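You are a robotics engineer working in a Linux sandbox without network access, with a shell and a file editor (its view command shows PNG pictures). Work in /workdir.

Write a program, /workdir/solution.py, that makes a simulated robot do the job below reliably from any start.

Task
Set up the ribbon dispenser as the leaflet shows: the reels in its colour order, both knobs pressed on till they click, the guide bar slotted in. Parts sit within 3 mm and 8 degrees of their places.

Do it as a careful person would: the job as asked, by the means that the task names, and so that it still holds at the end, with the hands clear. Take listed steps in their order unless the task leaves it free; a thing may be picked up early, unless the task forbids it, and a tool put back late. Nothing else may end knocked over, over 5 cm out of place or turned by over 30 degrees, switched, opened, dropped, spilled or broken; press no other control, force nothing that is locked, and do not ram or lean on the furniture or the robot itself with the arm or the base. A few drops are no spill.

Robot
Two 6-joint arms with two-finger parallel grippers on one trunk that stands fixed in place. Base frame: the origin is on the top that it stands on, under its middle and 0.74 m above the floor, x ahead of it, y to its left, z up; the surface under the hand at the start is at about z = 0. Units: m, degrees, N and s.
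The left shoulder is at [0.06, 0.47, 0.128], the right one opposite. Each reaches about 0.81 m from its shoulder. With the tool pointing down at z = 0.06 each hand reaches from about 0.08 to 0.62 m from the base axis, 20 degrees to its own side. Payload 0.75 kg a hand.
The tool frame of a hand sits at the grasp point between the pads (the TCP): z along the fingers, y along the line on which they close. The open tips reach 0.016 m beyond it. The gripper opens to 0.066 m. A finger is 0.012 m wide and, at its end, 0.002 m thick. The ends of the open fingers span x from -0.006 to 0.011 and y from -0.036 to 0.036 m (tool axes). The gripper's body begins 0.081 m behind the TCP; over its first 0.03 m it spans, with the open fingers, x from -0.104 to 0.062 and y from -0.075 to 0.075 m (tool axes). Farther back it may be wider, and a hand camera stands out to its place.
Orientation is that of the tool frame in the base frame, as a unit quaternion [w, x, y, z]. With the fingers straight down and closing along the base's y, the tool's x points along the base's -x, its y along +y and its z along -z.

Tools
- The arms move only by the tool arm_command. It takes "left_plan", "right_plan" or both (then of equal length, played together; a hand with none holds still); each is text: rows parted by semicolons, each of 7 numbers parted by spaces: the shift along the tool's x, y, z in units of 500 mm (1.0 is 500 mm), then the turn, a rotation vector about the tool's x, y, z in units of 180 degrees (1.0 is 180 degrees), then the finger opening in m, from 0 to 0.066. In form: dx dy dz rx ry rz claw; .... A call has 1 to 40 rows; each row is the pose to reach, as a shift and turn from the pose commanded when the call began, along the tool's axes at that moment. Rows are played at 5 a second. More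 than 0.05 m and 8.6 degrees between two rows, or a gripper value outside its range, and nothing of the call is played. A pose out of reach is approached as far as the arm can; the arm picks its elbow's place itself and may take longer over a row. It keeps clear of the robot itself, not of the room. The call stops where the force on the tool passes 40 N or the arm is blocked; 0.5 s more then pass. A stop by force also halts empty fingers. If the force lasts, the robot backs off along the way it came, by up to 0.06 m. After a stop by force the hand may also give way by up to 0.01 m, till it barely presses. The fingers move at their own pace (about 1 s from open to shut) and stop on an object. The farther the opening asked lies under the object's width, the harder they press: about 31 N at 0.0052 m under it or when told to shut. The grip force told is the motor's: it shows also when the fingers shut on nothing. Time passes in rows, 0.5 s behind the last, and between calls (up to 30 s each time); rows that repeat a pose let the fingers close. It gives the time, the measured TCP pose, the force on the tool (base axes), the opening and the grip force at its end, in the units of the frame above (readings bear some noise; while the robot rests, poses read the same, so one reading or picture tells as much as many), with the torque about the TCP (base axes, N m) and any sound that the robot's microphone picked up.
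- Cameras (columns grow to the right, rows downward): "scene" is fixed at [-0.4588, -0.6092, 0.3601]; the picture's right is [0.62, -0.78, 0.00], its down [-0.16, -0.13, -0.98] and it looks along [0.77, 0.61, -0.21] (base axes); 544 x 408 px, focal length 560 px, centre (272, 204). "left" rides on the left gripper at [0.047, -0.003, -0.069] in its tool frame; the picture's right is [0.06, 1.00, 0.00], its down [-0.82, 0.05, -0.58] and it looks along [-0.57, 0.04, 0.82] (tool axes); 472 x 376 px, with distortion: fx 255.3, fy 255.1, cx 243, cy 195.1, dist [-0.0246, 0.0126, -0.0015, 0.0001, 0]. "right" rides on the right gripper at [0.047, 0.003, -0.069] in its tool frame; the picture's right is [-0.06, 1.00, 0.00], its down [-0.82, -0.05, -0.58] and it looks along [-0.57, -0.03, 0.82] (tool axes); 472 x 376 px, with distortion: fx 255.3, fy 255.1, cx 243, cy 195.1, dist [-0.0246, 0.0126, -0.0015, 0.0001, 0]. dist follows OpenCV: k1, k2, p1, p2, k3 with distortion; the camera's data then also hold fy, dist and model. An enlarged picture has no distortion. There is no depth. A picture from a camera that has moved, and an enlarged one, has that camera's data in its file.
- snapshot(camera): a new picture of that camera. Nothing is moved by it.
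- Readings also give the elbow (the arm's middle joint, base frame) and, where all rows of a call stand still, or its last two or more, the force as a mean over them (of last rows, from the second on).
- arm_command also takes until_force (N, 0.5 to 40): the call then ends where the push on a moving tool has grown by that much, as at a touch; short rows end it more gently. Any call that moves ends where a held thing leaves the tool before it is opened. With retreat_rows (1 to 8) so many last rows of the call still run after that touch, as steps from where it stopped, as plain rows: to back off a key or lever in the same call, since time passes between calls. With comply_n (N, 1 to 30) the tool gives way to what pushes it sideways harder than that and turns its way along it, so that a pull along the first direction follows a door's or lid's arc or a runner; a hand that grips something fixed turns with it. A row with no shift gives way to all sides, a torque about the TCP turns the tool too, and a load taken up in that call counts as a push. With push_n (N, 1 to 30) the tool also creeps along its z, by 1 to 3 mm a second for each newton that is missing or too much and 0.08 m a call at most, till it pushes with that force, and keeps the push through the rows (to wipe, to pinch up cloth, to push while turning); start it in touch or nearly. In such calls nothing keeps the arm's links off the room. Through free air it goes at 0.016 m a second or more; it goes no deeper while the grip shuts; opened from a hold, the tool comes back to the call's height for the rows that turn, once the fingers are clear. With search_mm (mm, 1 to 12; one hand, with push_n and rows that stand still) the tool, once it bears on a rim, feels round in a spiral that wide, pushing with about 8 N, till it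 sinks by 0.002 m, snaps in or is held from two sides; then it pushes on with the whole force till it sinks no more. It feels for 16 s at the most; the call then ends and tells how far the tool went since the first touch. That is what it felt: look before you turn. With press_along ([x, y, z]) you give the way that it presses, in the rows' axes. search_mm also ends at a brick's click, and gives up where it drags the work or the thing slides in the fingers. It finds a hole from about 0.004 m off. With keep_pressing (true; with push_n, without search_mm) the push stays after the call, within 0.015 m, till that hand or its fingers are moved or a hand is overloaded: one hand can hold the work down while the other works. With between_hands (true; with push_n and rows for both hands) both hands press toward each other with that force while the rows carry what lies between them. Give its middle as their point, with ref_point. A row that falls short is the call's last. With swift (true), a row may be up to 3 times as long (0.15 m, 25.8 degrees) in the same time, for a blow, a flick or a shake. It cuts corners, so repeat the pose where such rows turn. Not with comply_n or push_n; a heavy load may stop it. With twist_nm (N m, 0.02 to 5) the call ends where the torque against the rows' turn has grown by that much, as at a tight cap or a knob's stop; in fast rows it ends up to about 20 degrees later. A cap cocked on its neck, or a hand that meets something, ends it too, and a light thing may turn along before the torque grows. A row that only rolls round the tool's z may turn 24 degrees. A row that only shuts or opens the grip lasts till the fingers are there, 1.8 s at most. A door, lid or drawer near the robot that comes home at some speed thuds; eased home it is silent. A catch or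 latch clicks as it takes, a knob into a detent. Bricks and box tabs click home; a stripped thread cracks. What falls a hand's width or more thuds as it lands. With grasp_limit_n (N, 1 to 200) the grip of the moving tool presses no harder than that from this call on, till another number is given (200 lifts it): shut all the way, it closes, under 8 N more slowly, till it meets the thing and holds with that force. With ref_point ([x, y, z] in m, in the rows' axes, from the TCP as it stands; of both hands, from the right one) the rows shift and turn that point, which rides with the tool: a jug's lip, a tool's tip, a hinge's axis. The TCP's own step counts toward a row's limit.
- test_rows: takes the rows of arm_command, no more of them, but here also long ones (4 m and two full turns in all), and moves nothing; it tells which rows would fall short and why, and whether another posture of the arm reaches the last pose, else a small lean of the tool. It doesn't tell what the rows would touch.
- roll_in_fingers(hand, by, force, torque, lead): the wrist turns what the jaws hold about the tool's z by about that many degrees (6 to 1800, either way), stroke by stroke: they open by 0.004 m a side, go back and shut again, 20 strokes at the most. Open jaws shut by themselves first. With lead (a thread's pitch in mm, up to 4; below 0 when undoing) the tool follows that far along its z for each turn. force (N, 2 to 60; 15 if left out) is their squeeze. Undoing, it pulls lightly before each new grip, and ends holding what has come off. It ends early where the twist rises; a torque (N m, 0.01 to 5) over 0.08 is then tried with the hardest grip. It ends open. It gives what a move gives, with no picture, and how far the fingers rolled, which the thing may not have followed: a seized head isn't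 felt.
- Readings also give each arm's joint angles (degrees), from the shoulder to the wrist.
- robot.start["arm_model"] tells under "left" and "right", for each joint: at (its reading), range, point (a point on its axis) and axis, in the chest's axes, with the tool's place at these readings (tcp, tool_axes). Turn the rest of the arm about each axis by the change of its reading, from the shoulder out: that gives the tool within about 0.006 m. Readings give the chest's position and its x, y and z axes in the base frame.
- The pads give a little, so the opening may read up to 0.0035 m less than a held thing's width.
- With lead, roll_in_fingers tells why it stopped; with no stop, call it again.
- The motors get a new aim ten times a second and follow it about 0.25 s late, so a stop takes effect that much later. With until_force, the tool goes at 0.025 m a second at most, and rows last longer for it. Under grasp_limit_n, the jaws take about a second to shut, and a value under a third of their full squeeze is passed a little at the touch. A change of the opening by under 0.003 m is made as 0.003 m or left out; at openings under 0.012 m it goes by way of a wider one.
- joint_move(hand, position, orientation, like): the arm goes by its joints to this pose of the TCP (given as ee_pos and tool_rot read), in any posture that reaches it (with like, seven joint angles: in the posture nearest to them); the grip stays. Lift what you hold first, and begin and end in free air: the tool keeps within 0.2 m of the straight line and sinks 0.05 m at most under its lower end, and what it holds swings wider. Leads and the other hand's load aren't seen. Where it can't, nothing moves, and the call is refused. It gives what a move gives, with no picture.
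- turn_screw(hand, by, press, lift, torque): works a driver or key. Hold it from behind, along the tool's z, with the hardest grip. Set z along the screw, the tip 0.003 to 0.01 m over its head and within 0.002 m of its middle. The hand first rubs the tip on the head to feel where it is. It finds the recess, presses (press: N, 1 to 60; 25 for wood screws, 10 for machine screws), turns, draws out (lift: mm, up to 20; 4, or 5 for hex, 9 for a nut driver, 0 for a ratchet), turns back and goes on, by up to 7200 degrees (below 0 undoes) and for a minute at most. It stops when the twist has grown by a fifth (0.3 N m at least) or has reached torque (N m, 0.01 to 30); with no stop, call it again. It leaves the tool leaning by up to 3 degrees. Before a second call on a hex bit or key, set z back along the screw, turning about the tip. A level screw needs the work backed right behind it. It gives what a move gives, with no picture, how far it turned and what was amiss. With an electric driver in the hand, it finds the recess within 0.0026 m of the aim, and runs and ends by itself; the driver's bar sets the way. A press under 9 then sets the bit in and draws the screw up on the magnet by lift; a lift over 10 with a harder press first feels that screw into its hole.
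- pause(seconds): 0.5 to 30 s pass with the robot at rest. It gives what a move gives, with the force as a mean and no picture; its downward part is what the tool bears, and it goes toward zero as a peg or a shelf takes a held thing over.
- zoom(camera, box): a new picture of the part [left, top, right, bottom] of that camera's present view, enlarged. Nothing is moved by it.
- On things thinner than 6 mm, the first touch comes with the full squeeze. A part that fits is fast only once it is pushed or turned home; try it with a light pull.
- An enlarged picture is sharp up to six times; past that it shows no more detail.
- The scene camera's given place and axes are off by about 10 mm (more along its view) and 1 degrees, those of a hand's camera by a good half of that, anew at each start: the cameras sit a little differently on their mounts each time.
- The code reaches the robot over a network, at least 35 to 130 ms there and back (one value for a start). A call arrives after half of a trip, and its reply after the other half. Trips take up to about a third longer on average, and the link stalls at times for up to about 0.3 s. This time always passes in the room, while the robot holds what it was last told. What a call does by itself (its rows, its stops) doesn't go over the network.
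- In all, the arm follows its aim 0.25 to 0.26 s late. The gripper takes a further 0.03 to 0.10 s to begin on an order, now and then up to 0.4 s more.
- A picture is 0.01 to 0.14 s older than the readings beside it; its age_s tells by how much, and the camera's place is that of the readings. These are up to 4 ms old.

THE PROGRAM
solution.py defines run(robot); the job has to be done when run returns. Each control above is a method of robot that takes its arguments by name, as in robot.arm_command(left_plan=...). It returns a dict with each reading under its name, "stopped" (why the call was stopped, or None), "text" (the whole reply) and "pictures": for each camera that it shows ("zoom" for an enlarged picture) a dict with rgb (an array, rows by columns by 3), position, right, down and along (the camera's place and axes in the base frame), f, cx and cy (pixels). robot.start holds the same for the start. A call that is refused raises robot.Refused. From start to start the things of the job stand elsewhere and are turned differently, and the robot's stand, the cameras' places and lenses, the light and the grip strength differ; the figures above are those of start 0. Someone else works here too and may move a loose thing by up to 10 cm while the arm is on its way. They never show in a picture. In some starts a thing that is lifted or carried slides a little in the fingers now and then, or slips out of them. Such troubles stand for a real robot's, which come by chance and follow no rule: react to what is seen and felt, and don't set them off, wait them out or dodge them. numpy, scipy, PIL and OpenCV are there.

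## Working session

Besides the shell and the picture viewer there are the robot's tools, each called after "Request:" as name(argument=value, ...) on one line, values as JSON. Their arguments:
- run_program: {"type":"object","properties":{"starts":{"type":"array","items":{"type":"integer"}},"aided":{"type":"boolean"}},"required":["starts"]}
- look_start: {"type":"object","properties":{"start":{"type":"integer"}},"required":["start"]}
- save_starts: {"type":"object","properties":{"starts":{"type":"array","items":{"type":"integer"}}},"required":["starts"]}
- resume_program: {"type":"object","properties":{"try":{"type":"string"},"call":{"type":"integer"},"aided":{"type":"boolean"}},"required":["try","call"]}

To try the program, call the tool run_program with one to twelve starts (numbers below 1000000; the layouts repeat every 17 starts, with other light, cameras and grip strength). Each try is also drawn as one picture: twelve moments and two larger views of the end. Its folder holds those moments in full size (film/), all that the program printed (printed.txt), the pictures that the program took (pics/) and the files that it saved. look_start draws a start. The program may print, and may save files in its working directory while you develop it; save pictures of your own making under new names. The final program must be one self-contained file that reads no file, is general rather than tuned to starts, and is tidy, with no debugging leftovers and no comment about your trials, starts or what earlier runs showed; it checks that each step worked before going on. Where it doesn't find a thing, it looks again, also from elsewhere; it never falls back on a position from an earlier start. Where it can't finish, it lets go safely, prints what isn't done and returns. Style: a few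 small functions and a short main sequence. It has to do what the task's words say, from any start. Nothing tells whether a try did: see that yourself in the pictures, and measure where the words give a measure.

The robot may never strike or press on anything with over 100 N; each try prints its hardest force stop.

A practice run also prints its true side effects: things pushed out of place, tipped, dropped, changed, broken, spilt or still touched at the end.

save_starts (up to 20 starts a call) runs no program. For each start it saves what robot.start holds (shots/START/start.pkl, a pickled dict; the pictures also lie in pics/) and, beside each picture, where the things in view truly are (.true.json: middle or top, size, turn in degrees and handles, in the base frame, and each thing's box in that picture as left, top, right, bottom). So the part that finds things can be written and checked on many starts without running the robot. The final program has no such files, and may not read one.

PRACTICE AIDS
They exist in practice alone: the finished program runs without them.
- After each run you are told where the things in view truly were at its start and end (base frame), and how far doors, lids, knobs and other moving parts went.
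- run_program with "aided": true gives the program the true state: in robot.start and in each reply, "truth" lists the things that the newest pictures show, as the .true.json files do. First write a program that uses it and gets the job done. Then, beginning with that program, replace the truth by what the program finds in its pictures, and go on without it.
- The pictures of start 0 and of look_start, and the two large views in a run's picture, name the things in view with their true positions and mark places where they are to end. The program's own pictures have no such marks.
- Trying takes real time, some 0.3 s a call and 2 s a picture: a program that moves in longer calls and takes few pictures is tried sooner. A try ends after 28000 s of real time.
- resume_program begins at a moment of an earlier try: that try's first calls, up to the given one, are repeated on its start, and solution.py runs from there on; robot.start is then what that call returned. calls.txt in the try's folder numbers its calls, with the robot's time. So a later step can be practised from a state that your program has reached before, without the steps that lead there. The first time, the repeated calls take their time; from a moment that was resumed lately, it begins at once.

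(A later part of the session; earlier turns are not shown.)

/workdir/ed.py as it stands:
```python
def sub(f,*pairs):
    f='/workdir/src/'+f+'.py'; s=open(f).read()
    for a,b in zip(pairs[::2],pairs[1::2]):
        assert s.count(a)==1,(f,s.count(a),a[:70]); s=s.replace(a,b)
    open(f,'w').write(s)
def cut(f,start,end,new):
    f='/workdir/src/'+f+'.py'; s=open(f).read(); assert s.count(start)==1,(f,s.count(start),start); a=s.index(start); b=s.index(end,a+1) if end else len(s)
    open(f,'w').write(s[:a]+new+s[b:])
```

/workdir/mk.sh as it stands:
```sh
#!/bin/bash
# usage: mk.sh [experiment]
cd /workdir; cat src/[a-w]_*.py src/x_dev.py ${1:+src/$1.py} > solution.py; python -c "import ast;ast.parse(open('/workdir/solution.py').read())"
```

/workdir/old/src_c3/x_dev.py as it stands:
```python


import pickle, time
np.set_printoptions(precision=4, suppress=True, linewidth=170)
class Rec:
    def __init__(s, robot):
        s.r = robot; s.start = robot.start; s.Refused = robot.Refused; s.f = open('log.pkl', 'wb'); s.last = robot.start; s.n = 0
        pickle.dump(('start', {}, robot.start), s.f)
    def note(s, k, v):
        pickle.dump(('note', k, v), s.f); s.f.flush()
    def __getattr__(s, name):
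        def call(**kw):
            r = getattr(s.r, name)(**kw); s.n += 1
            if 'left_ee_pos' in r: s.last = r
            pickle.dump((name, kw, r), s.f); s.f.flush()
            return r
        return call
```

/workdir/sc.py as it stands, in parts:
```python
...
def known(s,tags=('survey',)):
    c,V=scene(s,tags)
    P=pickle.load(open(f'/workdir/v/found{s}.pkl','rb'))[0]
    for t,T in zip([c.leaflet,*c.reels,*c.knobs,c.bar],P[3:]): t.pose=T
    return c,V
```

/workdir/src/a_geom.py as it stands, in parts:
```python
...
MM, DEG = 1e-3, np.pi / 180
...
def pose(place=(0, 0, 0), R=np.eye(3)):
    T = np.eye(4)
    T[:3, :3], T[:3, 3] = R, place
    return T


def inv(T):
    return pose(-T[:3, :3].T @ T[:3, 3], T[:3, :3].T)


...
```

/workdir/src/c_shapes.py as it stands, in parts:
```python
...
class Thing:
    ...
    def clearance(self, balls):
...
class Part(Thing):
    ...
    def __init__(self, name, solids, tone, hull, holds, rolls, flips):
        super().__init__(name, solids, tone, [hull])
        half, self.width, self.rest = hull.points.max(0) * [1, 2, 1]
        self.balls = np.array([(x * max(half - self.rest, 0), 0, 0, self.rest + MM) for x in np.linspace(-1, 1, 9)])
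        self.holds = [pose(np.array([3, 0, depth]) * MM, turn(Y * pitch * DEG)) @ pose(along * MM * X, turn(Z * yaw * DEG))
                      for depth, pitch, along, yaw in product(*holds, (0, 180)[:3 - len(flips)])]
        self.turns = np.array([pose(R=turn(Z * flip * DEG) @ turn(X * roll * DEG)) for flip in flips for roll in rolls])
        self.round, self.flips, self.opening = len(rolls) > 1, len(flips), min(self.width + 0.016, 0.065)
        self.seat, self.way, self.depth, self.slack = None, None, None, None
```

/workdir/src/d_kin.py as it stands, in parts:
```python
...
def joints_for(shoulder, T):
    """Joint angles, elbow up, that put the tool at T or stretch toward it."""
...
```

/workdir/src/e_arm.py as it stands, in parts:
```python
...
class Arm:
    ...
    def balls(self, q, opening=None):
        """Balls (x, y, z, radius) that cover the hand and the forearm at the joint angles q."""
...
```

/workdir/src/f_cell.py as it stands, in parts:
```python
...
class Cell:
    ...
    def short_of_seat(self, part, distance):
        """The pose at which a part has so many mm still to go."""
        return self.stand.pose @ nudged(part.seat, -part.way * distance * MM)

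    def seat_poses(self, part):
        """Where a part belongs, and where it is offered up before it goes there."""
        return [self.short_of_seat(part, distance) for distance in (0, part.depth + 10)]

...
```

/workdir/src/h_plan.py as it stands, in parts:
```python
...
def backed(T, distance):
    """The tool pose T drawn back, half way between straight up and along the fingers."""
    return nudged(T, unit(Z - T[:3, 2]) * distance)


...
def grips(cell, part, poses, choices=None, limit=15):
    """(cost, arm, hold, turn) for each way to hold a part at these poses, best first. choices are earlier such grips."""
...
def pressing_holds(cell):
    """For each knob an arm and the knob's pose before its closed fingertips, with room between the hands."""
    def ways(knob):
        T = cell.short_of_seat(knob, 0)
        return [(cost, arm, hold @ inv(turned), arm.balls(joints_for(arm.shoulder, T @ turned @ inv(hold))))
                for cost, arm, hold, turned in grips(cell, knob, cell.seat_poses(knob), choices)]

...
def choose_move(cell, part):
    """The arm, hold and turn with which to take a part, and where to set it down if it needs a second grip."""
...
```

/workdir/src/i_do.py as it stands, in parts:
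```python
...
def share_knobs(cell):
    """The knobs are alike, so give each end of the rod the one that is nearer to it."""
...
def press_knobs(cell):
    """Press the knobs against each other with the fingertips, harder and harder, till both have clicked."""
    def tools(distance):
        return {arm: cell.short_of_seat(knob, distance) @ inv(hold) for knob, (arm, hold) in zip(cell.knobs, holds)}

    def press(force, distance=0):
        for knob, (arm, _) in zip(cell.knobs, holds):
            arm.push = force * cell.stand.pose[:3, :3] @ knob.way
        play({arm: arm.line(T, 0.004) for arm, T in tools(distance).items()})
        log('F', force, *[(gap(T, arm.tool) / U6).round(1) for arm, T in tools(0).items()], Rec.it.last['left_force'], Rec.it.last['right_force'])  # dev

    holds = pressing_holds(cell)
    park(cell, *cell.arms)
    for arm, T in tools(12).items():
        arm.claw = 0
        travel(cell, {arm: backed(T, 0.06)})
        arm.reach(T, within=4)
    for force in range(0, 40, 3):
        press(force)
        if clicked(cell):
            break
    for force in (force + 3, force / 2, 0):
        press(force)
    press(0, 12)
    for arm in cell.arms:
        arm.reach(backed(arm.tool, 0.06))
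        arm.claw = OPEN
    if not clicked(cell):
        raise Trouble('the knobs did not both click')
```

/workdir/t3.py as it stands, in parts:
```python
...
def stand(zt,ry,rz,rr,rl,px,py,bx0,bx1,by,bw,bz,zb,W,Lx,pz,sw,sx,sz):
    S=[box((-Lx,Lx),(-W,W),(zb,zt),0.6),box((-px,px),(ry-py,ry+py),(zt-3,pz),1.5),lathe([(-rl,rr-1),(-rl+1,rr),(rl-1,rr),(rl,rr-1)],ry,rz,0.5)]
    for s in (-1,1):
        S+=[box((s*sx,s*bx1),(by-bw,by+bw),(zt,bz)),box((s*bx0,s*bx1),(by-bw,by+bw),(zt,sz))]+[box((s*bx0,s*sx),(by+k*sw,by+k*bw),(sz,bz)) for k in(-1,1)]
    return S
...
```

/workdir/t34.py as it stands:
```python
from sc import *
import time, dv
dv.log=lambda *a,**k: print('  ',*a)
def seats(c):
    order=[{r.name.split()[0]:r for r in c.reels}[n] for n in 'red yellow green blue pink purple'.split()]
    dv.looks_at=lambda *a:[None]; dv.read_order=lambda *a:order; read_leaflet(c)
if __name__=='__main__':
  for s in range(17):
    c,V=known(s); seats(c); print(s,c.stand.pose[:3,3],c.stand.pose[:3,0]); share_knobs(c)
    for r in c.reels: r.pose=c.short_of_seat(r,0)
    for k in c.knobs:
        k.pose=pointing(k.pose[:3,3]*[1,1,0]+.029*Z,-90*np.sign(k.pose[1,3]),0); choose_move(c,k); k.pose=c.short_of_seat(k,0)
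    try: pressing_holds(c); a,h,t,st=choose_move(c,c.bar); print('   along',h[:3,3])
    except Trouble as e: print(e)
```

```bash
cd /workdir && python - <<'EOF'
from ed import *
sub('c_shapes',"min(self.width + 0.016, 0.065)","min(1.3 * self.width + 0.007, 0.065)")
sub('h_plan',"grips(cell, knob, cell.seat_poses(knob), choices)]","grips(cell, knob, [T, cell.short_of_seat(knob, 10)], choices)]")
sub('i_do',"tools(12)","tools(10)","press(0, 12)","press(0, 10)")
EOF
cat > t35.py <<'EOF'
from t34 import *
for s in (0,1,3,6,15,10):
    c,V=known(s); seats(c); print(s,c.stand.pose[:3,3],c.leaflet.pose[:3,3]); share_knobs(c)
    for r in c.reels+c.knobs: r.pose=c.short_of_seat(r,0)
    try:
        for k,(a,h) in zip(c.knobs,pressing_holds(c)):
            for T in (c.short_of_seat(k,0)@inv(h),c.short_of_seat(k,10)@inv(h),backed(c.short_of_seat(k,10)@inv(h),.06)):
                q=joints_for(a.shoulder,T); print(a.side,(q/DEG).round(),{t.name:round(t.clearance(a.balls(q,.001))/MM) for t in c.things if t.pose is not None and t.clearance(a.balls(q,.001))<.03})
    except Trouble as e: print(e)
    for g in grips(c,c.bar,c.seat_poses(c.bar))[:3]:
        _,a,h,t=g; q=joints_for(a.shoulder,c.short_of_seat(c.bar,0)@t@inv(h)); B=a.balls(q,c.bar.opening)
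        print(round(g[0],1),a.side,h[:3,3],(q/DEG).round(),{t.name:round(t.clearance(B)/MM) for t in c.things if t.pose is not None and t.clearance(B)<.012})
    choose_move(c,c.bar)
EOF
python t35.py
```

```text
0 [0.2891 0.0553 0.    ] [ 0.4177  0.0675 -0.0011]
   press 1.1440673738824867 1.1623501003418737 [0.7071 0.     0.7071] [-0.7071  0.      0.7071]
left [-33.  -2.  43. -66.  39. -76.] {'red reel': 25, 'knob': 0, 'stand': 10}
left [-31.  -3.  44. -66.  40. -74.] {'knob': 10, 'stand': 20}
left [-27. -12.  41. -54.  49. -87.] {}
right [ 46.  13.  22.  60.  37. -91.] {'purple reel': 25, 'knob': 0, 'stand': 10}
right [ 45.  12.  24.  60.  37. -92.] {'knob': 10, 'stand': 20}
right [ 42.   4.  22.  51.  44. -83.] {}
2.7 left [0.003 0.    0.015] [-66.  25.  -3.   0.  68.  21.] {'yellow reel': 12, 'green reel': 3, 'blue reel': 3, 'pink reel': 6, 'stand': 5}
3.3 left [-0.027  0.     0.015] [-65.  20.   5.   0.  65.  22.] {'red reel': 5, 'yellow reel': 3, 'green reel': 3, 'stand': 5}
4.2 left [0.033 0.    0.015] [-67.  30. -12.   0.  71.  20.] {'blue reel': 3, 'purple reel': 3, 'pink reel': 3, 'stand': 8}
   move guide bar right cost 3.6 pitch 0 False
1 [0.2979 0.066  0.    ] [ 0.4329 -0.0039 -0.    ]
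   press 11.952613860246077 1.1634521132001565 [-0.9397  0.      0.342 ] [0.766  0.     0.6428]
right [  43.   46.  -36.   45.   70. -152.] {'leaflet': 12, 'red reel': 24, 'knob': 0, 'stand': 9}
right [  42.   48.  -39.   44.   71. -151.] {'leaflet': 4, 'knob': 10, 'stand': 19}
right [  40.   44.  -43.   43.   78. -147.] {'leaflet': 24}
left [-92.  12.  22.  50.  56.  61.] {'trunk': 21, 'purple reel': 25, 'knob': 0, 'stand': 10}
left [-93.  12.  22.  50.  56.  60.] {'trunk': 21, 'knob': 10, 'stand': 20}
left [-96.   6.  18.  45.  65.  66.] {'trunk': 29}
2.7 left [0.003 0.    0.015] [-56.  21.   4.   0.  65. -50.] {'yellow reel': 6, 'green reel': 3, 'blue reel': 3, 'pink reel': 12, 'stand': 5}
3.3 left [-0.027  0.     0.015] [-59.  18.   9.   0.  63. -54.] {'blue reel': 3, 'purple reel': 5, 'pink reel': 3, 'stand': 5}
4.0 left [0.033 0.    0.015] [-53.  25.  -2.   0.  67. -48.] {'red reel': 3, 'yellow reel': 3, 'green reel': 3, 'stand': 8}
   move guide bar right cost 4.5 pitch 0 [ 0.14  -0.     0.013]
3 [0.2905 0.0012 0.    ] [ 0.5175  0.0115 -0.0023]
   press 2.218933817185418 1.2854634897851702 [0.9063 0.     0.4226] [-0.8192  0.      0.5736]
right [ 36.  35. -15.  50.  68.  19.] {'red reel': 25, 'knob': 0, 'stand': 10}
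right [ 35.  37. -17.  49.  69.  19.] {'leaflet': 30, 'knob': 10, 'stand': 20}
right [ 33.  33. -21.  47.  77.  23.] {}
left [-90.  22.   2.  39.  64. -96.] {'purple reel': 24, 'knob': 0, 'stand': 10}
left [-91.  22.   3.  39.  65. -97.] {'trunk': 29, 'knob': 10, 'stand': 20}
left [-94.  18.  -2.  36.  74. -93.] {'trunk': 23}
3.0 left [0.003 0.    0.015] [-60.  31. -12.   0.  72. -50.] {'yellow reel': 6, 'green reel': 3, 'blue reel': 3, 'pink reel': 12, 'stand': 5}
3.4 left [-0.027  0.     0.015] [-63.  27.  -6.   0.  69. -53.] {'blue reel': 3, 'purple reel': 5, 'pink reel': 3, 'stand': 5}
4.3 left [0.033 0.    0.015] [-64.  27.  -5.  -0.  69. 127.] {'blue reel': 3, 'purple reel': 3, 'pink reel': 3, 'stand': 8}
   move guide bar right cost 5.1 pitch 10 [0.1   0.08  0.013]
6 [0.2985 0.0187 0.    ] [ 0.5194  0.0237 -0.0017]
   press 2.306435283024035 1.283446627292112 [0.9397 0.     0.342 ] [-0.8192  0.      0.5736]
right [ 38.  34. -13.  48.  61.  22.] {'red reel': 25, 'knob': 0, 'stand': 10}
right [ 37.  35. -15.  48.  62.  22.] {'knob': 10, 'stand': 20}
right [ 35.  30. -18.  45.  69.  26.] {}
left [-89.  18.   9.  40.  61. -96.] {'purple reel': 24, 'knob': 0, 'stand': 10}
left [-90.  17.  10.  40.  61. -97.] {'knob': 10, 'stand': 20}
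left [-93.  13.   5.  37.  70. -92.] {}
2.9 left [0.003 0.    0.015] [-58.  29.  -9.   0.  70. -46.] {'yellow reel': 6, 'green reel': 3, 'blue reel': 3, 'pink reel': 12, 'stand': 5}
3.3 left [-0.027  0.     0.015] [-61.  25.  -3.   0.  68. -49.] {'blue reel': 3, 'purple reel': 5, 'pink reel': 3, 'stand': 5}
4.3 left [0.033 0.    0.015] [-62.  25.  -2.  -0.  67. 131.] {'blue reel': 3, 'purple reel': 3, 'pink reel': 3, 'stand': 8}
   move guide bar right cost 4.9 pitch 10 [0.1   0.08  0.013]
15 [0.2589 0.0507 0.    ] [ 0.4777 -0.0246 -0.0024]
   press 1.0983860033722725 2.915495946427339 [0.7071 0.     0.7071] [0.9397 0.     0.342 ]
left [-100.   12.   24.   54.   62.   50.] {'trunk': 18, 'red reel': 25, 'knob': 0, 'stand': 10}
left [-101.   12.   24.   53.   63.   50.] {'trunk': 19, 'knob': 10, 'stand': 20}
left [-105.    7.   20.   49.   72.   56.] {'trunk': 19}
right [ 44.  41. -21.  58.  60.  13.] {'purple reel': 25, 'knob': 0, 'stand': 10}
right [ 44.  43. -24.  57.  61.  14.] {'leaflet': 22, 'knob': 10, 'stand': 20}
right [ 41.  37. -25.  55.  66.  18.] {}
3.3 left [0.003 0.    0.015] [-67.  34. -17.   0.  74. -62.] {'yellow reel': 12, 'green reel': 3, 'blue reel': 3, 'pink reel': 6, 'stand': 5}
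3.6 right [0.003 0.    0.015] [ 67.  36. -22.   0.  76.  72.] {'yellow reel': 12, 'green reel': 3, 'blue reel': 3, 'pink reel': 6, 'stand': 5}
3.6 left [-0.027  0.     0.015] [-70.  31. -13.   0.  72. -65.] {'red reel': 5, 'yellow reel': 3, 'green reel': 3, 'stand': 5}
   move guide bar right cost 2.6 pitch 0 False
10 [0.2793 0.0993 0.    ] [ 0.4719  0.0337 -0.0021]
   press 1.5086299753206267 1.724785713539423 [-0.8192  0.      0.5736] [0.9397 0.     0.342 ]
right [ 90.  32. -12. -41.  53. 109.] {'red reel': 24, 'knob': 0, 'stand': 10}
right [ 91.  31. -11. -42.  54. 110.] {'trunk': 24, 'knob': 10, 'stand': 20}
right [ 94.  26. -13. -39.  61. 106.] {'trunk': 19}
left [-34.  26.  -7. -29.  75. -30.] {'leaflet': 25, 'purple reel': 25, 'knob': 0, 'stand': 10}
left [-33.  28. -10. -29.  77. -30.] {'leaflet': 16, 'knob': 10, 'stand': 20}
left [-31.  25. -17. -28.  86. -33.] {}
2.9 left [0.003 0.    0.015] [-61.  28.  -7.   0.  69. -70.] {'yellow reel': 12, 'green reel': 3, 'blue reel': 3, 'pink reel': 6, 'stand': 5}
3.4 left [-0.027  0.     0.015] [-65.  26.  -4.   0.  68. -73.] {'red reel': 5, 'yellow reel': 3, 'green reel': 3, 'stand': 5}
4.2 left [0.033 0.    0.015] [-65.  26.  -4.  -0.  68. 106.] {'red reel': 3, 'yellow reel': 3, 'green reel': 3, 'stand': 8}
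   move guide bar right cost 4.8 pitch 10 [0.1   0.08  0.013]
```

```bash
cd /workdir && ./mk.sh && python -m pyflakes solution.py 2>&1 | head
```

```text
python3.13: No module named pyflakes
```

Request:
run_program(starts=[0,5,12,6], aided=true)

```text
start 0: the program ran to its end; ended at 651 s after 510 calls; force stops 0; side effects: none; picture: runs/016_start0/film.png
truly, at the start (base frame, m): dispenser stand middle [0.293, 0.051, 0.051], turned -88.0 degrees; ribbon reel middle [0.375, 0.477, 0.042], turned 132.0 degrees; ribbon reel middle [0.377, -0.143, 0.042], turned -49.0 degrees; ribbon reel middle [0.237, 0.474, 0.042], turned -138.0 degrees; ribbon reel middle [0.3, -0.414, 0.011], turned 129.0 degrees; ribbon reel middle [0.329, 0.387, 0.043], turned -107.0 degrees; ribbon reel middle [0.358, -0.264, 0.042], turned 176.0 degrees; guide bar middle [0.184, -0.219, 0.028], turned -95.0 degrees; end knob middle [0.257, 0.294, 0.029], turned -2.0 degrees; end knob middle [0.245, -0.154, 0.029], turned 175.0 degrees; ribbon dispenser leaflet middle [0.519, 0.061, 0.133], turned -91.0 degrees; reel and bar board middle [0.263, -0.226, 0.013], turned -95.0 degrees; reel board middle [0.284, 0.363, 0.01], turned -93.0 degrees
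truly, at the end (base frame, m): dispenser stand middle [0.292, 0.057, 0.051], turned -89.0 degrees; ribbon reel middle [0.306, 0.128, 0.083], turned -89.0 degrees; ribbon reel middle [0.307, 0.103, 0.083], turned -89.0 degrees; ribbon reel middle [0.307, 0.08, 0.083], turned 91.0 degrees; ribbon reel middle [0.308, 0.033, 0.083], turned 91.0 degrees; ribbon reel middle [0.308, 0.01, 0.083], turned 90.0 degrees; ribbon reel middle [0.309, -0.013, 0.083], turned -89.0 degrees; guide bar middle [0.249, 0.057, 0.045], turned -89.0 degrees; end knob middle [0.306, 0.152, 0.084], turned 1.0 degrees; end knob middle [0.309, -0.037, 0.084], turned 1.0 degrees; reel board middle [0.284, 0.363, 0.01], turned -93.0 degrees; reel and bar board middle [0.263, -0.225, 0.013], turned -95.0 degrees; ribbon dispenser leaflet middle [0.519, 0.061, 0.133], turned -91.0 degrees
The dispenser is set up.

start 5: the program ran to its end; ended at 751 s after 566 calls; force stops 0; side effects: none; picture: runs/016_start5/film.png
truly, at the start (base frame, m): dispenser stand middle [0.253, -0.005, 0.051], turned 26.0 degrees; ribbon reel middle [0.383, 0.297, 0.044], turned 27.0 degrees; ribbon reel middle [0.4, -0.285, 0.042], turned -1.0 degrees; ribbon reel middle [0.295, 0.395, 0.042], turned -124.0 degrees; ribbon reel middle [0.349, -0.401, 0.042], turned 88.0 degrees; ribbon reel middle [0.419, 0.224, 0.042], turned 159.0 degrees; ribbon reel middle [0.317, -0.314, 0.042], turned -178.0 degrees; guide bar middle [0.227, -0.288, 0.028], turned -92.0 degrees; end knob middle [0.307, 0.23, 0.029], turned -5.0 degrees; end knob middle [0.284, -0.22, 0.029], turned 178.0 degrees; reel and bar board middle [0.307, -0.291, 0.013], turned -92.0 degrees; reel board middle [0.338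, 0.297, 0.01], turned -95.0 degrees
truly, at the end (base frame, m): dispenser stand middle [0.252, -0.007, 0.051], turned 25.0 degrees; ribbon reel middle [0.183, -0.023, 0.083], turned -155.0 degrees; ribbon reel middle [0.204, -0.013, 0.083], turned -155.0 degrees; ribbon reel middle [0.225, -0.003, 0.083], turned -155.0 degrees; ribbon reel middle [0.269, 0.017, 0.083], turned 25.0 degrees; ribbon reel middle [0.289, 0.026, 0.083], turned 25.0 degrees; ribbon reel middle [0.31, 0.035, 0.083], turned -155.0 degrees; guide bar middle [0.271, -0.048, 0.045], turned 25.0 degrees; end knob middle [0.332, 0.046, 0.084], turned 114.0 degrees; end knob middle [0.16, -0.033, 0.084], turned 114.0 degrees; reel and bar board middle [0.306, -0.291, 0.013], turned -92.0 degrees; reel board middle [0.338, 0.297, 0.01], turned -95.0 degrees
Trying again: the knob is not where it was
Trying again: the guide bar does not sit in the fingers
Trying again: something is in the way of the right hand
The dispenser is set up.

start 12: the program ran to its end; ended at 1387 s after 1066 calls; force stops 0; side effects: none; picture: runs/016_start12/film.png
truly, at the start (base frame, m): dispenser stand middle [0.225, 0.028, 0.051], turned 47.0 degrees; ribbon reel middle [0.416, 0.237, 0.024], turned 149.0 degrees; ribbon reel middle [0.37, -0.266, 0.042], turned -99.0 degrees; ribbon reel middle [0.384, 0.372, 0.041], turned -22.0 degrees; ribbon reel middle [0.367, -0.377, 0.042], turned -42.0 degrees; ribbon reel middle [0.246, 0.436, 0.042], turned -46.0 degrees; ribbon reel middle [0.268, -0.159, 0.042], turned 62.0 degrees; guide bar middle [0.198, -0.287, 0.028], turned -87.0 degrees; end knob middle [0.256, 0.242, 0.029], turned 1.0 degrees; end knob middle [0.25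, -0.216, 0.029], turned -178.0 degrees; reel and bar board middle [0.278, -0.284, 0.013], turned -87.0 degrees; ribbon dispenser leaflet middle [0.525, 0.015, 0.133], turned -90.0 degrees; reel board middle [0.28, 0.312, 0.01], turned -89.0 degrees
truly, at the end (base frame, m): dispenser stand middle [0.225, 0.033, 0.051], turned 45.0 degrees; ribbon reel middle [0.165, -0.007, 0.083], turned 45.0 degrees; ribbon reel middle [0.182, 0.011, 0.083], turned -135.0 degrees; ribbon reel middle [0.198, 0.026, 0.083], turned -135.0 degrees; ribbon reel middle [0.231, 0.06, 0.083], turned 45.0 degrees; ribbon reel middle [0.247, 0.076, 0.083], turned 46.0 degrees; ribbon reel middle [0.263, 0.092, 0.083], turned 45.0 degrees; guide bar middle [0.256, 0.001, 0.045], turned 45.0 degrees; end knob middle [0.282, 0.11, 0.084], turned 135.0 degrees; end knob middle [0.148, -0.023, 0.084], turned -45.0 degrees; reel board middle [0.28, 0.312, 0.01], turned -89.0 degrees; reel and bar board middle [0.277, -0.284, 0.013], turned -87.0 degrees
Trying again: the knob has not been found
Trying again: the knob is not where it was
Trying again: the stand is not where it was
Trying again: the knob is not where it was
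Trying again: the knob is not where it was
Trying again: the knob is not where it was
Trying again: the knob is not where it was
Trying again: the knob is not where it was
Trying again: the knob did not go in
Trying again: stopped in row 2 (right hand): the held thing left the tool; the commanded pose is now the measured one
The dispenser is set up.

start 6: the program ran to its end; ended at 1044 s after 804 calls; force stops 0; side effects: none; picture: runs/016_start6/film.png
truly, at the start (base frame, m): dispenser stand middle [0.303, 0.016, 0.051], turned 167.0 degrees; ribbon reel middle [0.325, 0.481, 0.042], turned -130.0 degrees; ribbon reel middle [0.472, -0.28, 0.042], turned -9.0 degrees; ribbon reel middle [0.332, 0.247, 0.042], turned -84.0 degrees; ribbon reel middle [0.356, -0.234, 0.042], turned 102.0 degrees; ribbon reel middle [0.427, 0.409, 0.042], turned -175.0 degrees; ribbon reel middle [0.367, -0.319, 0.042], turned 136.0 degrees; guide bar middle [0.298, -0.27, 0.028], turned -82.0 degrees; end knob middle [0.331, 0.286, 0.029], turned 4.0 degrees; end knob middle [0.344, -0.194, 0.029], turned -173.0 degrees; reel and bar board middle [0.378, -0.26, 0.013], turned -82.0 degrees; ribbon dispenser leaflet middle [0.621, 0.02, 0.133], turned -90.0 degrees; reel board middle [0.351, 0.357, 0.01], turned -87.0 degrees
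truly, at the end (base frame, m): dispenser stand middle [0.299, 0.013, 0.051], turned 165.0 degrees; ribbon reel middle [0.363, -0.019, 0.083], turned -15.0 degrees; ribbon reel middle [0.34, -0.013, 0.083], turned -15.0 degrees; ribbon reel middle [0.319, -0.007, 0.083], turned -15.0 degrees; ribbon reel middle [0.273, 0.005, 0.083], turned -15.0 degrees; ribbon reel middle [0.251, 0.011, 0.083], turned 165.0 degrees; ribbon reel middle [0.229, 0.017, 0.083], turned -15.0 degrees; guide bar middle [0.299, -0.271, 0.028], turned -82.0 degrees; end knob middle [0.204, 0.023, 0.084], turned 75.0 degrees; end knob middle [0.387, -0.025, 0.084], turned 75.0 degrees; reel board middle [0.351, 0.357, 0.01], turned -87.0 degrees; reel and bar board middle [0.378, -0.26, 0.013], turned -82.0 degrees
Trying again: the grip on the guide bar failed
Trying again: the grip on the guide bar failed
Trying again: the grip on the guide bar failed
Trying again: the grip on the guide bar failed
Trying again: the grip on the guide bar failed
Trying again: stopped in row 3 (right hand): the held thing left the tool; the commanded pose is now the measured one
Trying again: the grip on the guide bar failed
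Trying again: the grip on the guide bar failed
Trying again: the grip on the guide bar failed
Trying again: the grip on the guide bar failed
Trying again: the grip on the guide bar failed
Trying again: the grip on the guide bar failed
Not done: the guide bar is not in its place
```

```bash
cd /workdir && ls && wc -l src/*.py && cat src/a_geom.py src/b_view.py src/c_shapes.py
```

```text
dv.py
ed.py
kin.py
mk.sh
mont.py
old
pics
plot.py
res.py
runs
sc.py
sh.py
shapefit.py
shots
solution.py
src
start0
sv.py
t11.py
t12.py
t13.py
t14.py
t15.py
t16.py
t17.py
t18.py
t19.py
t2.py
t20.py
t21.py
t22.py
t23.py
t24.py
t25.py
t26.py
t27.py
t27b.py
t28.py
t29.py
t3.py
t30.py
t31.py
t32.py
t33.py
t34.py
t35.py
t6.py
util.py
v
  109 src/a_geom.py
  163 src/b_view.py
  110 src/c_shapes.py
   45 src/d_kin.py
  149 src/e_arm.py
  148 src/f_cell.py
  350 src/g_see.py
   90 src/h_plan.py
  204 src/i_do.py
   71 src/j_main.py
   48 src/x_dev.py
   14 src/y5.py
    8 src/y6.py
   23 src/y7.py
 1532 total
from contextlib import suppress
from itertools import product

import cv2
import numpy as np
from scipy.ndimage import gaussian_filter1d
from scipy.optimize import least_squares, linear_sum_assignment
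from scipy.spatial import ConvexHull
from scipy.spatial.transform import Rotation

MM, DEG = 1e-3, np.pi / 180
X, Y, Z = np.eye(3)


class Trouble(Exception):
    """A step did not work out."""


# ---------------------------------------------------------------- geometry

def unit(v):
    return v / (np.linalg.norm(v, axis=-1, keepdims=True) + 1e-12)


def length(v):
    return np.linalg.norm(v, axis=-1)


def ramp(value, low, high):
    return np.clip((value - low) / (high - low), 0, 1)


def turn(rotvec):
    return cv2.Rodrigues(np.asarray(rotvec, float))[0]


def rotvec(R):
    return Rotation.from_matrix(R).as_rotvec()


def pose(place=(0, 0, 0), R=np.eye(3)):
    T = np.eye(4)
    T[:3, :3], T[:3, 3] = R, place
    return T


def inv(T):
    return pose(-T[:3, :3].T @ T[:3, 3], T[:3, :3].T)


def apply(T, points):
    return np.asarray(points) @ T[:3, :3].T + T[:3, 3]


def nudged(T, step):
    """T shifted by step[:3] and turned about its own origin by step[3:], in the outer axes."""
    return pose(T[:3, 3] + step[:3], turn(step[3:]) @ T[:3, :3] if len(step) > 3 else T[:3, :3])


def gap(A, B):
    """The step that nudges A onto B."""
    return np.r_[B[:3, 3] - A[:3, 3], rotvec(B[:3, :3] @ A[:3, :3].T)]


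class Solid:
    """A convex solid. A face's tone is 1 if it has the colour by which its thing is known, 0 if not.

    end_tone is that of the faces that look along x."""

    def __init__(self, points, tone=1.0, end_tone=None):
        hull = ConvexHull(points)
        self.points = hull.points[hull.vertices]
        self.planes = np.unique(hull.equations.round(7), axis=0)
        self.tones = np.where(np.abs(self.planes[:, 0]) > 0.9, tone if end_tone is None else end_tone, tone)
        face, corner = np.nonzero(hull.neighbors > np.arange(len(hull.neighbors))[:, None])
        normals = hull.equations[np.c_[face, hull.neighbors[face, corner]], :3]
        ends = hull.points[hull.simplices[face[:, None], (corner[:, None] + [1, 2]) % 3]]
        bend = (normals[:, 0] * normals[:, 1]).sum(1)
        real = bend < 0.9999
        self.ends, self.normals, self.sharp = ends[real], normals[real], bend[real] < 0.6

    def edges(self, eye):
        facing = np.einsum('ijk,ik->ij', self.normals, eye - self.ends[:, 0]) > 0
        return self.ends[(facing[:, 0] != facing[:, 1]) | (self.sharp & facing[:, 0])]

    def hit(self, eye, rays):
        """How many ray lengths from the eye each ray enters the solid (inf if it misses), and the tone there."""
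        slope = rays @ self.planes[:, :3].T + 1e-15
        t = -(self.planes @ np.r_[eye, 1]) / slope
        fronts, leave = np.where(slope < 0, t, 0), np.where(slope > 0, t, np.inf).min(1)
        enter = fronts.max(1)
        return np.where(enter < leave, enter, np.inf), self.tones[fronts.argmax(1)] * (enter < leave)

    def distance(self, points):
        return (points @ self.planes[:, :3].T + self.planes[:, 3]).max(-1)


def box(x, y, z, bevel=0.0, **tones):
    """A box from its spans in mm."""
    corners = np.array(list(product(x, y, z)), float)
    inward = np.sign(corners.mean(0) - corners) * bevel
    return Solid(np.vstack([corners + inward * (1 - axis) for axis in (X, Y, Z)]) * MM, **tones)


def lathe(profile, y=0.0, z=0.0, sides=40, **tones):
    """A round solid along x from (x, radius) pairs in mm."""
    angles = np.linspace(0, 2 * np.pi, sides, endpoint=False)
    points = [(x, y + r * np.cos(a), z + r * np.sin(a)) for x, r in profile for a in angles]
    return Solid(np.array(points) * MM, **tones)


# ---------------------------------------------------------------- fitting shapes to pictures

OPPONENTS = np.array([[0.33, 1.5, 0], [0.33, -1.5, 1.2], [0.33, 0, -1.2]], np.float32)


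def camera_of(picture):
    return pose(picture['position'], turn(rotvec(np.c_[picture['right'], picture['down'], picture['along']])))


class View:
    """A picture and its camera. masks are things that ride with the camera, things those that stand around."""

    def __init__(self, picture, camera, masks, things=(), gains=1.0):
        self.camera, self.masks, self.things, self.arm, self.read = camera, masks, things, None, None
        self.focal = np.array([picture['f'], picture.get('fy', picture['f'])])
        self.centre = np.array([picture['cx'], picture['cy']]) - 0.5
        self.dist = np.array(picture.get('dist', np.zeros(5)), float)
        self.rgb = cv2.GaussianBlur((picture['rgb'] * gains).astype(np.float32), (0, 0), 0.6)
        self.size, self.toned = np.array(self.rgb.shape[1::-1]), {}

    @property
    def eye(self):
        return self.camera[:3, 3]

    def tone(self, tone):
        if tone not in self.toned:
            self.toned[tone] = tone(self.rgb).astype(np.float32)
        return self.toned[tone]

    def project(self, points):
        p = apply(inv(self.camera), points)
        x, y = (np.clip(p[..., i] / np.maximum(p[..., 2], 1e-4), -2, 2) for i in (0, 1))
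        k1, k2, p1, p2, k3 = self.dist
        r2 = np.minimum(x * x + y * y, 2)
        k = 1 + r2 * (k1 + r2 * (k2 + r2 * k3)) + 2 * p1 * y + 2 * p2 * x
        return np.stack([x * k + p2 * r2, y * k + p1 * r2], -1) * self.focal + self.centre

    def shows(self, points, but=None):
        pixels = self.project(points)
        seen = ((pixels > 3) & (pixels < self.size - 4)).all(-1)
        for mask in self.masks:
            seen[seen] = ~mask.hides(0 * X, apply(inv(self.camera), points[seen]))
        for thing in self.things:
            if thing.tone and thing.pose is not None and thing is not but:
                seen[seen] = ~thing.hides(self.eye, points[seen])
        return seen


def sample(image, pixels):
    return cv2.remap(image, pixels.astype(np.float32), None, cv2.INTER_LINEAR, borderMode=cv2.BORDER_REPLICATE)


def outline(view, thing, T, count=500):
    """Visible edge points of a thing at pose T, their normals in the picture and the step in tone there."""
    eye = apply(inv(T), view.eye)
    ends = np.vstack([solid.edges(eye) for solid in thing.solids])
    run = np.r_[0, np.cumsum(length(np.diff(unit(ends - eye), axis=1)[:, 0]))]
    at = np.interp(np.arange(0, run[-1], 1 / view.focal[0]), run, np.arange(len(run)))
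    along = np.diff(ends, axis=1)[at.astype(int), 0]
    points = ends[at.astype(int), 0] + along * (at % 1)[:, None]
    keep = np.nonzero(view.shows(apply(T, points), thing))[0]
    keep = keep[::len(keep) // count + 1]
    points, along, rays = points[keep], unit(along[keep]), points[keep] - eye
    across = unit(np.cross(rays, along)) * 0.4 * MM
    depths, tones = np.stack([s.hit(eye, np.vstack([rays, rays + across, rays - across])) for s in thing.solids], 1)
    tones = np.take_along_axis(tones, depths.argmin(0)[None], 0).reshape(3, -1)
    keep = depths.min(0)[:len(rays)] > 1 - 0.3 * MM / length(rays)
    here, ahead, aside = (view.project(apply(T, points + d)) for d in (0, along * MM, across))
    normals = unit(ahead - here)[:, ::-1] * [1, -1]
    normals *= np.sign(((aside - here) * normals).sum(1, keepdims=True))
    return apply(T, points[keep]), normals[keep], (tones[1] - tones[2])[keep]


def edge_strengths(view, tone, pixels, normals, steps, reach):
    """For each edge point and each half pixel along its normal: how well such an edge shows, and the contrast."""
    lines = pixels[:, None] + normals[:, None] * np.arange(-reach - 2, reach + 2.1, 0.5)[:, None]
    sideways = normals[:, None, ::-1] * [1, -1]
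    colours, tones = (sum(sample(image, lines + k * sideways) for k in (-1.5, 0, 1.5)) / 3
                      for image in (view.rgb, view.tone(tone)))
    contrast = length(gaussian_filter1d(colours @ OPPONENTS, 1.2, axis=1, order=1))
    strength = contrast / (gaussian_filter1d(colours.mean(2), 8, axis=1) + 25) / 0.02
    agrees = ramp(gaussian_filter1d(tones, 2.5, axis=1, order=1) * steps[:, None], 0.003, 0.025)
    gate = np.where(np.abs(steps)[:, None] > 0.9, 0.2 + 0.8 * agrees, np.where(np.abs(steps)[:, None] > 0.1, 1, 0.5))
    return (gate * strength ** 2 / (1 + strength ** 2))[:, 4:-4], contrast[:, 4:-4]


def nearest_edges(offsets, strengths, contrast, within=2.5):
    """Offset and strength of the likeliest peak of contrast on each line."""
    before, here, after = contrast[:, :-2], contrast[:, 1:-1], contrast[:, 2:]
    peaks = strengths[:, 1:-1] * (here >= before) * (here >= after)
    peaks *= ramp(here / (here.max(1, keepdims=True) + 1e-6), 0.15, 0.5)
    fine = offsets[1:-1] + np.clip(0.25 * (after - before) / np.maximum(2 * here - before - after, 1e-6), -0.25, 0.25)
    best = np.arange(len(peaks)), (peaks * np.exp(-0.5 * (fine / within) ** 2)).argmax(1)
    return fine[best], peaks[best]


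def best_step(offsets, strengths, J, start):
    """Random search for the step, in units of the prior's spread, that lays most edge points on edges."""
    rng = np.random.default_rng(0)
    rows, blur = np.arange(len(J)), offsets[-1] / 4
    steps = np.vstack([np.zeros(J.shape[1]), start + rng.normal(size=(1500, J.shape[1]))])
    while blur > 0.6:
        table = cv2.dilate(strengths, np.ones((1, 2 * int(blur) + 1)))
        table = gaussian_filter1d(table, blur, axis=1, mode='constant')
        table[:, [0, -1]] = 0
        columns = np.clip(np.rint(2 * (steps @ J.T - offsets[0])), 0, len(offsets) - 1).astype(int)
        score = table[rows, columns].mean(1) - 0.002 * ((steps - start) ** 2).sum(1)
        best = steps[np.argsort(-score)[:30]]
        scatter = np.linalg.cholesky(np.linalg.inv(J.T @ J / len(J) * (2.5 / blur) ** 2 + 6 * np.eye(J.shape[1])))
        steps = np.vstack([best, np.repeat(best, 15, 0) + rng.normal(size=(450, J.shape[1])) @ scatter.T])
        blur *= 0.75
    return steps[0]


def edge_table(views, thing, T, spread, limit):
    """Offsets searched, edge strengths and contrasts there, and the pixels that each edge point moves per nudge."""
    lines, rates = [], []
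    for view in views:
        points, normals, steps = outline(view, thing, T, 200 + 400 // len(views))
        if len(points) > 15:
            pixels = view.project(points)
            moves = spread.T[:, None, :3] + np.cross(spread.T[:, None, 3:], points - T[:3, 3])
            rates.append(((view.project(points + 0.01 * moves) - pixels) * normals).sum(2).T / 0.01)
            lines.append((view, thing.tone, pixels, normals, steps))
    if not lines:
        return None
    J = np.vstack(rates)
    reach = int(np.clip(2.5 * np.median(length(J)), 4, limit))
    return np.arange(-reach, reach + 0.1, 0.5), *np.hstack([edge_strengths(*line, reach) for line in lines]), J


def fit(views, thing, guess, spread):
    """Lay a thing's edges on those of the pictures. spread (6 x n) spans the likely nudges of the guess.

    Returns the share of the edges that the pictures bear out, and the pose."""
    state, quality = np.zeros(spread.shape[1]), 0.0
    for limit in (40, 8, 4, 4, 4):
        table = edge_table(views, thing, nudged(guess, spread @ state), spread, limit)
        if table is None:
            return 0.0, guess
        offsets, strengths, contrast, J = table
        if limit > 4:
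            some = slice(None, None, len(J) // 250 + 1)
            state += best_step(offsets, strengths[some], J[some], -state)
            continue
        miss, found = nearest_edges(offsets, strengths, contrast)
        step = np.zeros_like(state)
        for _ in range(6):
            weight = found / (1 + ((miss - J @ step) / 0.8) ** 2) ** 2
            step = np.linalg.solve(J.T * weight @ J + np.eye(len(state)), J.T @ (weight * miss) - state)
        state, quality = state + step, np.mean(found * (np.abs(miss - J @ step) < 1.2))
    return quality, nudged(guess, spread @ state)


def spread(shift, angle):
    """Likely nudges from a shift in mm and an angle in degrees, each one number or one per axis."""
    return np.diag(np.r_[np.ones(3) * shift * MM, np.ones(3) * angle * DEG])


def best_of(scored):
    return max(scored, key=lambda pair: pair[0], default=(-np.inf, None))


# ---------------------------------------------------------------- the colours and shapes of things

def wood(rgb):
    return ramp((rgb[..., 0] - rgb[..., 2]) / (rgb[..., 0] + rgb[..., 2] + 20), -0.08, 0.35)


def bluish(rgb):
    return ramp(wood(rgb), 0.17, 0.12)


def black(rgb):
    return ramp(rgb.max(-1), 110, 45)


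def hued(first, last, pale, full):
    """The tone of a colour with a hue between two angles and a saturation over pale, or better full."""
    def tone(rgb):
        hue, saturation, value = cv2.split(cv2.cvtColor(rgb, cv2.COLOR_RGB2HSV))
        beyond = np.abs((hue - (first + last) / 2 + 180) % 360 - 180) - (last - first) / 2
        return ramp(beyond, 2, -2) * ramp(saturation * value / (value + 12), pale, full)
    return tone


def brown(rgb):
    return hued(10, 34, 0.25, 0.45)(rgb) * ramp(np.log(rgb + 15) @ [1, -1.12, 0.12], 0.23, 0.33)


COLOURS = {'red': hued(-13, 10, 0.35, 0.6), 'yellow': hued(38.5, 70, 0.25, 0.55), 'green': hued(85, 175, 0.2, 0.45),
           'blue': hued(208, 240, 0.3, 0.55), 'purple': hued(255, 305, 0.2, 0.45), 'pink': hued(315, 347, 0.15, 0.35)}

ROD_Y, ROD_Z, ROD_END, POST, REEL_PITCH, KNOB_X = 15.0, 84.5, 96.3, 10.5, 23.5, 94.5
SLOT_Y, SLOT_FLOOR, SLOT_TOP = -44.1, 32.2, 52.2
STAND = [box((-112, 112), (-58, 58), (3.2, 24), 0.7),
         box((-POST, POST), (ROD_Y - 18.7, ROD_Y + 18.7), (21, 102), 1.7),
         lathe([(-ROD_END, 5), (1 - ROD_END, 6), (ROD_END - 1, 6), (ROD_END, 5)], ROD_Y, ROD_Z, tone=0.5)]
STAND += [box((e * 100.7, e * 108), (SLOT_Y - 10, SLOT_Y + 10), (24, SLOT_TOP)) for e in (-1, 1)]
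STAND += [box((e * 88.3, e * 107.9), (SLOT_Y + s * 4.4, SLOT_Y + s * 10), (24, SLOT_TOP))
          for e in (-1, 1) for s in (-1, 1)]
REEL = [lathe([(-9.5, 25), (9.5, 25)]), lathe([(-11.05, 7.5), (11.05, 7.5)], sides=20, tone=0.5)]
REEL += [lathe([(e * 9.5, 27), (e * 11, 27)], tone=0, end_tone=1) for e in (-1, 1)]
REEL_HULL = lathe([(-11, 27), (11, 27)], sides=24)
KNOB = [lathe([(-11.4, 9.3), (-10.2, 12.55), (-7.65, 14), (10.4, 14), (11.4, 13)]),
        lathe([(0, 7.3), (11.45, 7.3)], sides=20, tone=0.5)]
BAR = [box((-100, 100), (-3, 3), (-13, 13))]
BOARD = [box((-135, 135), (-110, 110), (0, 15))]
RAILS = [box((-105, 105), (s * 50, s * 92), (0, 19)) for s in (-1, 1)]
PAGE = pose(0.005 * Z, turn(Y * 30 * DEG))
LEAFLET = [Solid(apply(PAGE, box((0, 1), (-210, 210), (0, 300)).points))]
LEAFLET_HULL = Solid(np.vstack([LEAFLET[0].points, box((0, 193), (-210, 210), (0, 1)).points]))
TABLE = [box((-900, 900), (-900, 900), (-99, 0))]
WALLS = [box((-1500, 99), (0, 99), (0, 1500)), box((0, 99), (-1500, 99), (0, 1500))]
TRUNK = [box((-48, 48), (-48, 48), (-30, 110), 25), Solid(box((-30, 30), (-30, 30), (0, 900)).points @ [X, Y, Z - 0.2 * X])]
TRUNK += [box((-150, 165), (s * 365, s * 575), (-60, 110), 55) for s in (-1, 1)]


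def fingers(opening, *levels, grown=0.0):
    """The two fingers between two levels, given in mm from their tips."""
    corners = [(x, y, 16 - t) for t in levels for x in (-2 - 0.334 * t - grown, 8.2 + 0.195 * t + grown)
               for y in (0.4 + 0.087 * t - grown, 1 + 0.463 * t + grown)]
    return [Solid((np.array(corners) * MM + Y * opening / 2) * [1, side, 1]) for side in (-1, 1)]


FINGER_MASKS = {side: Solid(np.array([(x, side * y, 17.5) for x in (-3, 9.5) for y in (-0.8, 2.5)]
                                     + [(x, side * y, -60) for x in (-28, 34) for y in (5, 29)]) * MM)
                for side in (-1, 1)}
FINGER_BALLS = np.array([(3 - 0.04 * t + k * (4 + 0.14 * t), side * (0.7 + 0.26 * t), 16 - t, 1 + 0.185 * t)
                         for t in (1, 5, 11, 19, 30, 45, 68) for k in (-1, 0, 1) for side in (-1, 1)]) * MM
HAND_BALLS = np.array([(x, y, -96, 16) for x in (-14, 17) for y in range(-60, 61, 20)]
                      + [(x, y, z, 20) for x, z in ((-65, -119), (-90, -110)) for y in (-10, 10)]
                      + [(49, 0, -73, 16), (0, 0, -135, 38), (0, 0, -170, 38)]) * MM


class Thing:
    """Something on the table: its solids as seen, its hulls as kept clear of, its colour and its pose."""

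    def __init__(self, name, solids, tone=None, hulls=None, T=None):
        self.name, self.solids, self.tone, self.hulls, self.pose = name, solids, tone, hulls or solids, T
        self.radius = max(length(hull.points).max() for hull in self.hulls)

    def hides(self, eye, points):
        eye, rays = apply(inv(self.pose), eye), (points - eye) @ self.pose[:3, :3]
        hidden = length(np.cross(unit(rays), eye)) < self.radius
        hidden[hidden] = np.any([hull.hit(eye, rays[hidden])[0] < 1 for hull in self.hulls], 0)
        return hidden

    def clearance(self, balls):
        rough = length(balls[:, :3] - self.pose[:3, 3]) - self.radius - balls[:, 3]
        if rough.min() > 0.04:
            return rough.min()
        near = balls[rough <= 0.04]
        points = apply(inv(self.pose), near[:, :3])
        return min((hull.distance(points) - near[:, 3]).min() for hull in self.hulls)


class Part(Thing):
    """A thing to be fitted. holds are poses that it may have in the hand, turns those that leave it the same.

    It goes to its seat on the stand along way, by depth mm from the first touch, and may stop slack mm short."""

    def __init__(self, name, solids, tone, hull, holds, rolls, flips):
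        super().__init__(name, solids, tone, [hull])
        half, self.width, self.rest = hull.points.max(0) * [1, 2, 1]
        self.balls = np.array([(x * max(half - self.rest, 0), 0, 0, self.rest + MM) for x in np.linspace(-1, 1, 9)])
        self.holds = [pose(np.array([3, 0, depth]) * MM, turn(Y * pitch * DEG)) @ pose(along * MM * X, turn(Z * yaw * DEG))
                      for depth, pitch, along, yaw in product(*holds, (0, 180)[:3 - len(flips)])]
        self.turns = np.array([pose(R=turn(Z * flip * DEG) @ turn(X * roll * DEG)) for flip in flips for roll in rolls])
        self.round, self.flips, self.opening = len(rolls) > 1, len(flips), min(1.3 * self.width + 0.007, 0.065)
        self.seat, self.way, self.depth, self.slack = None, None, None, None
```

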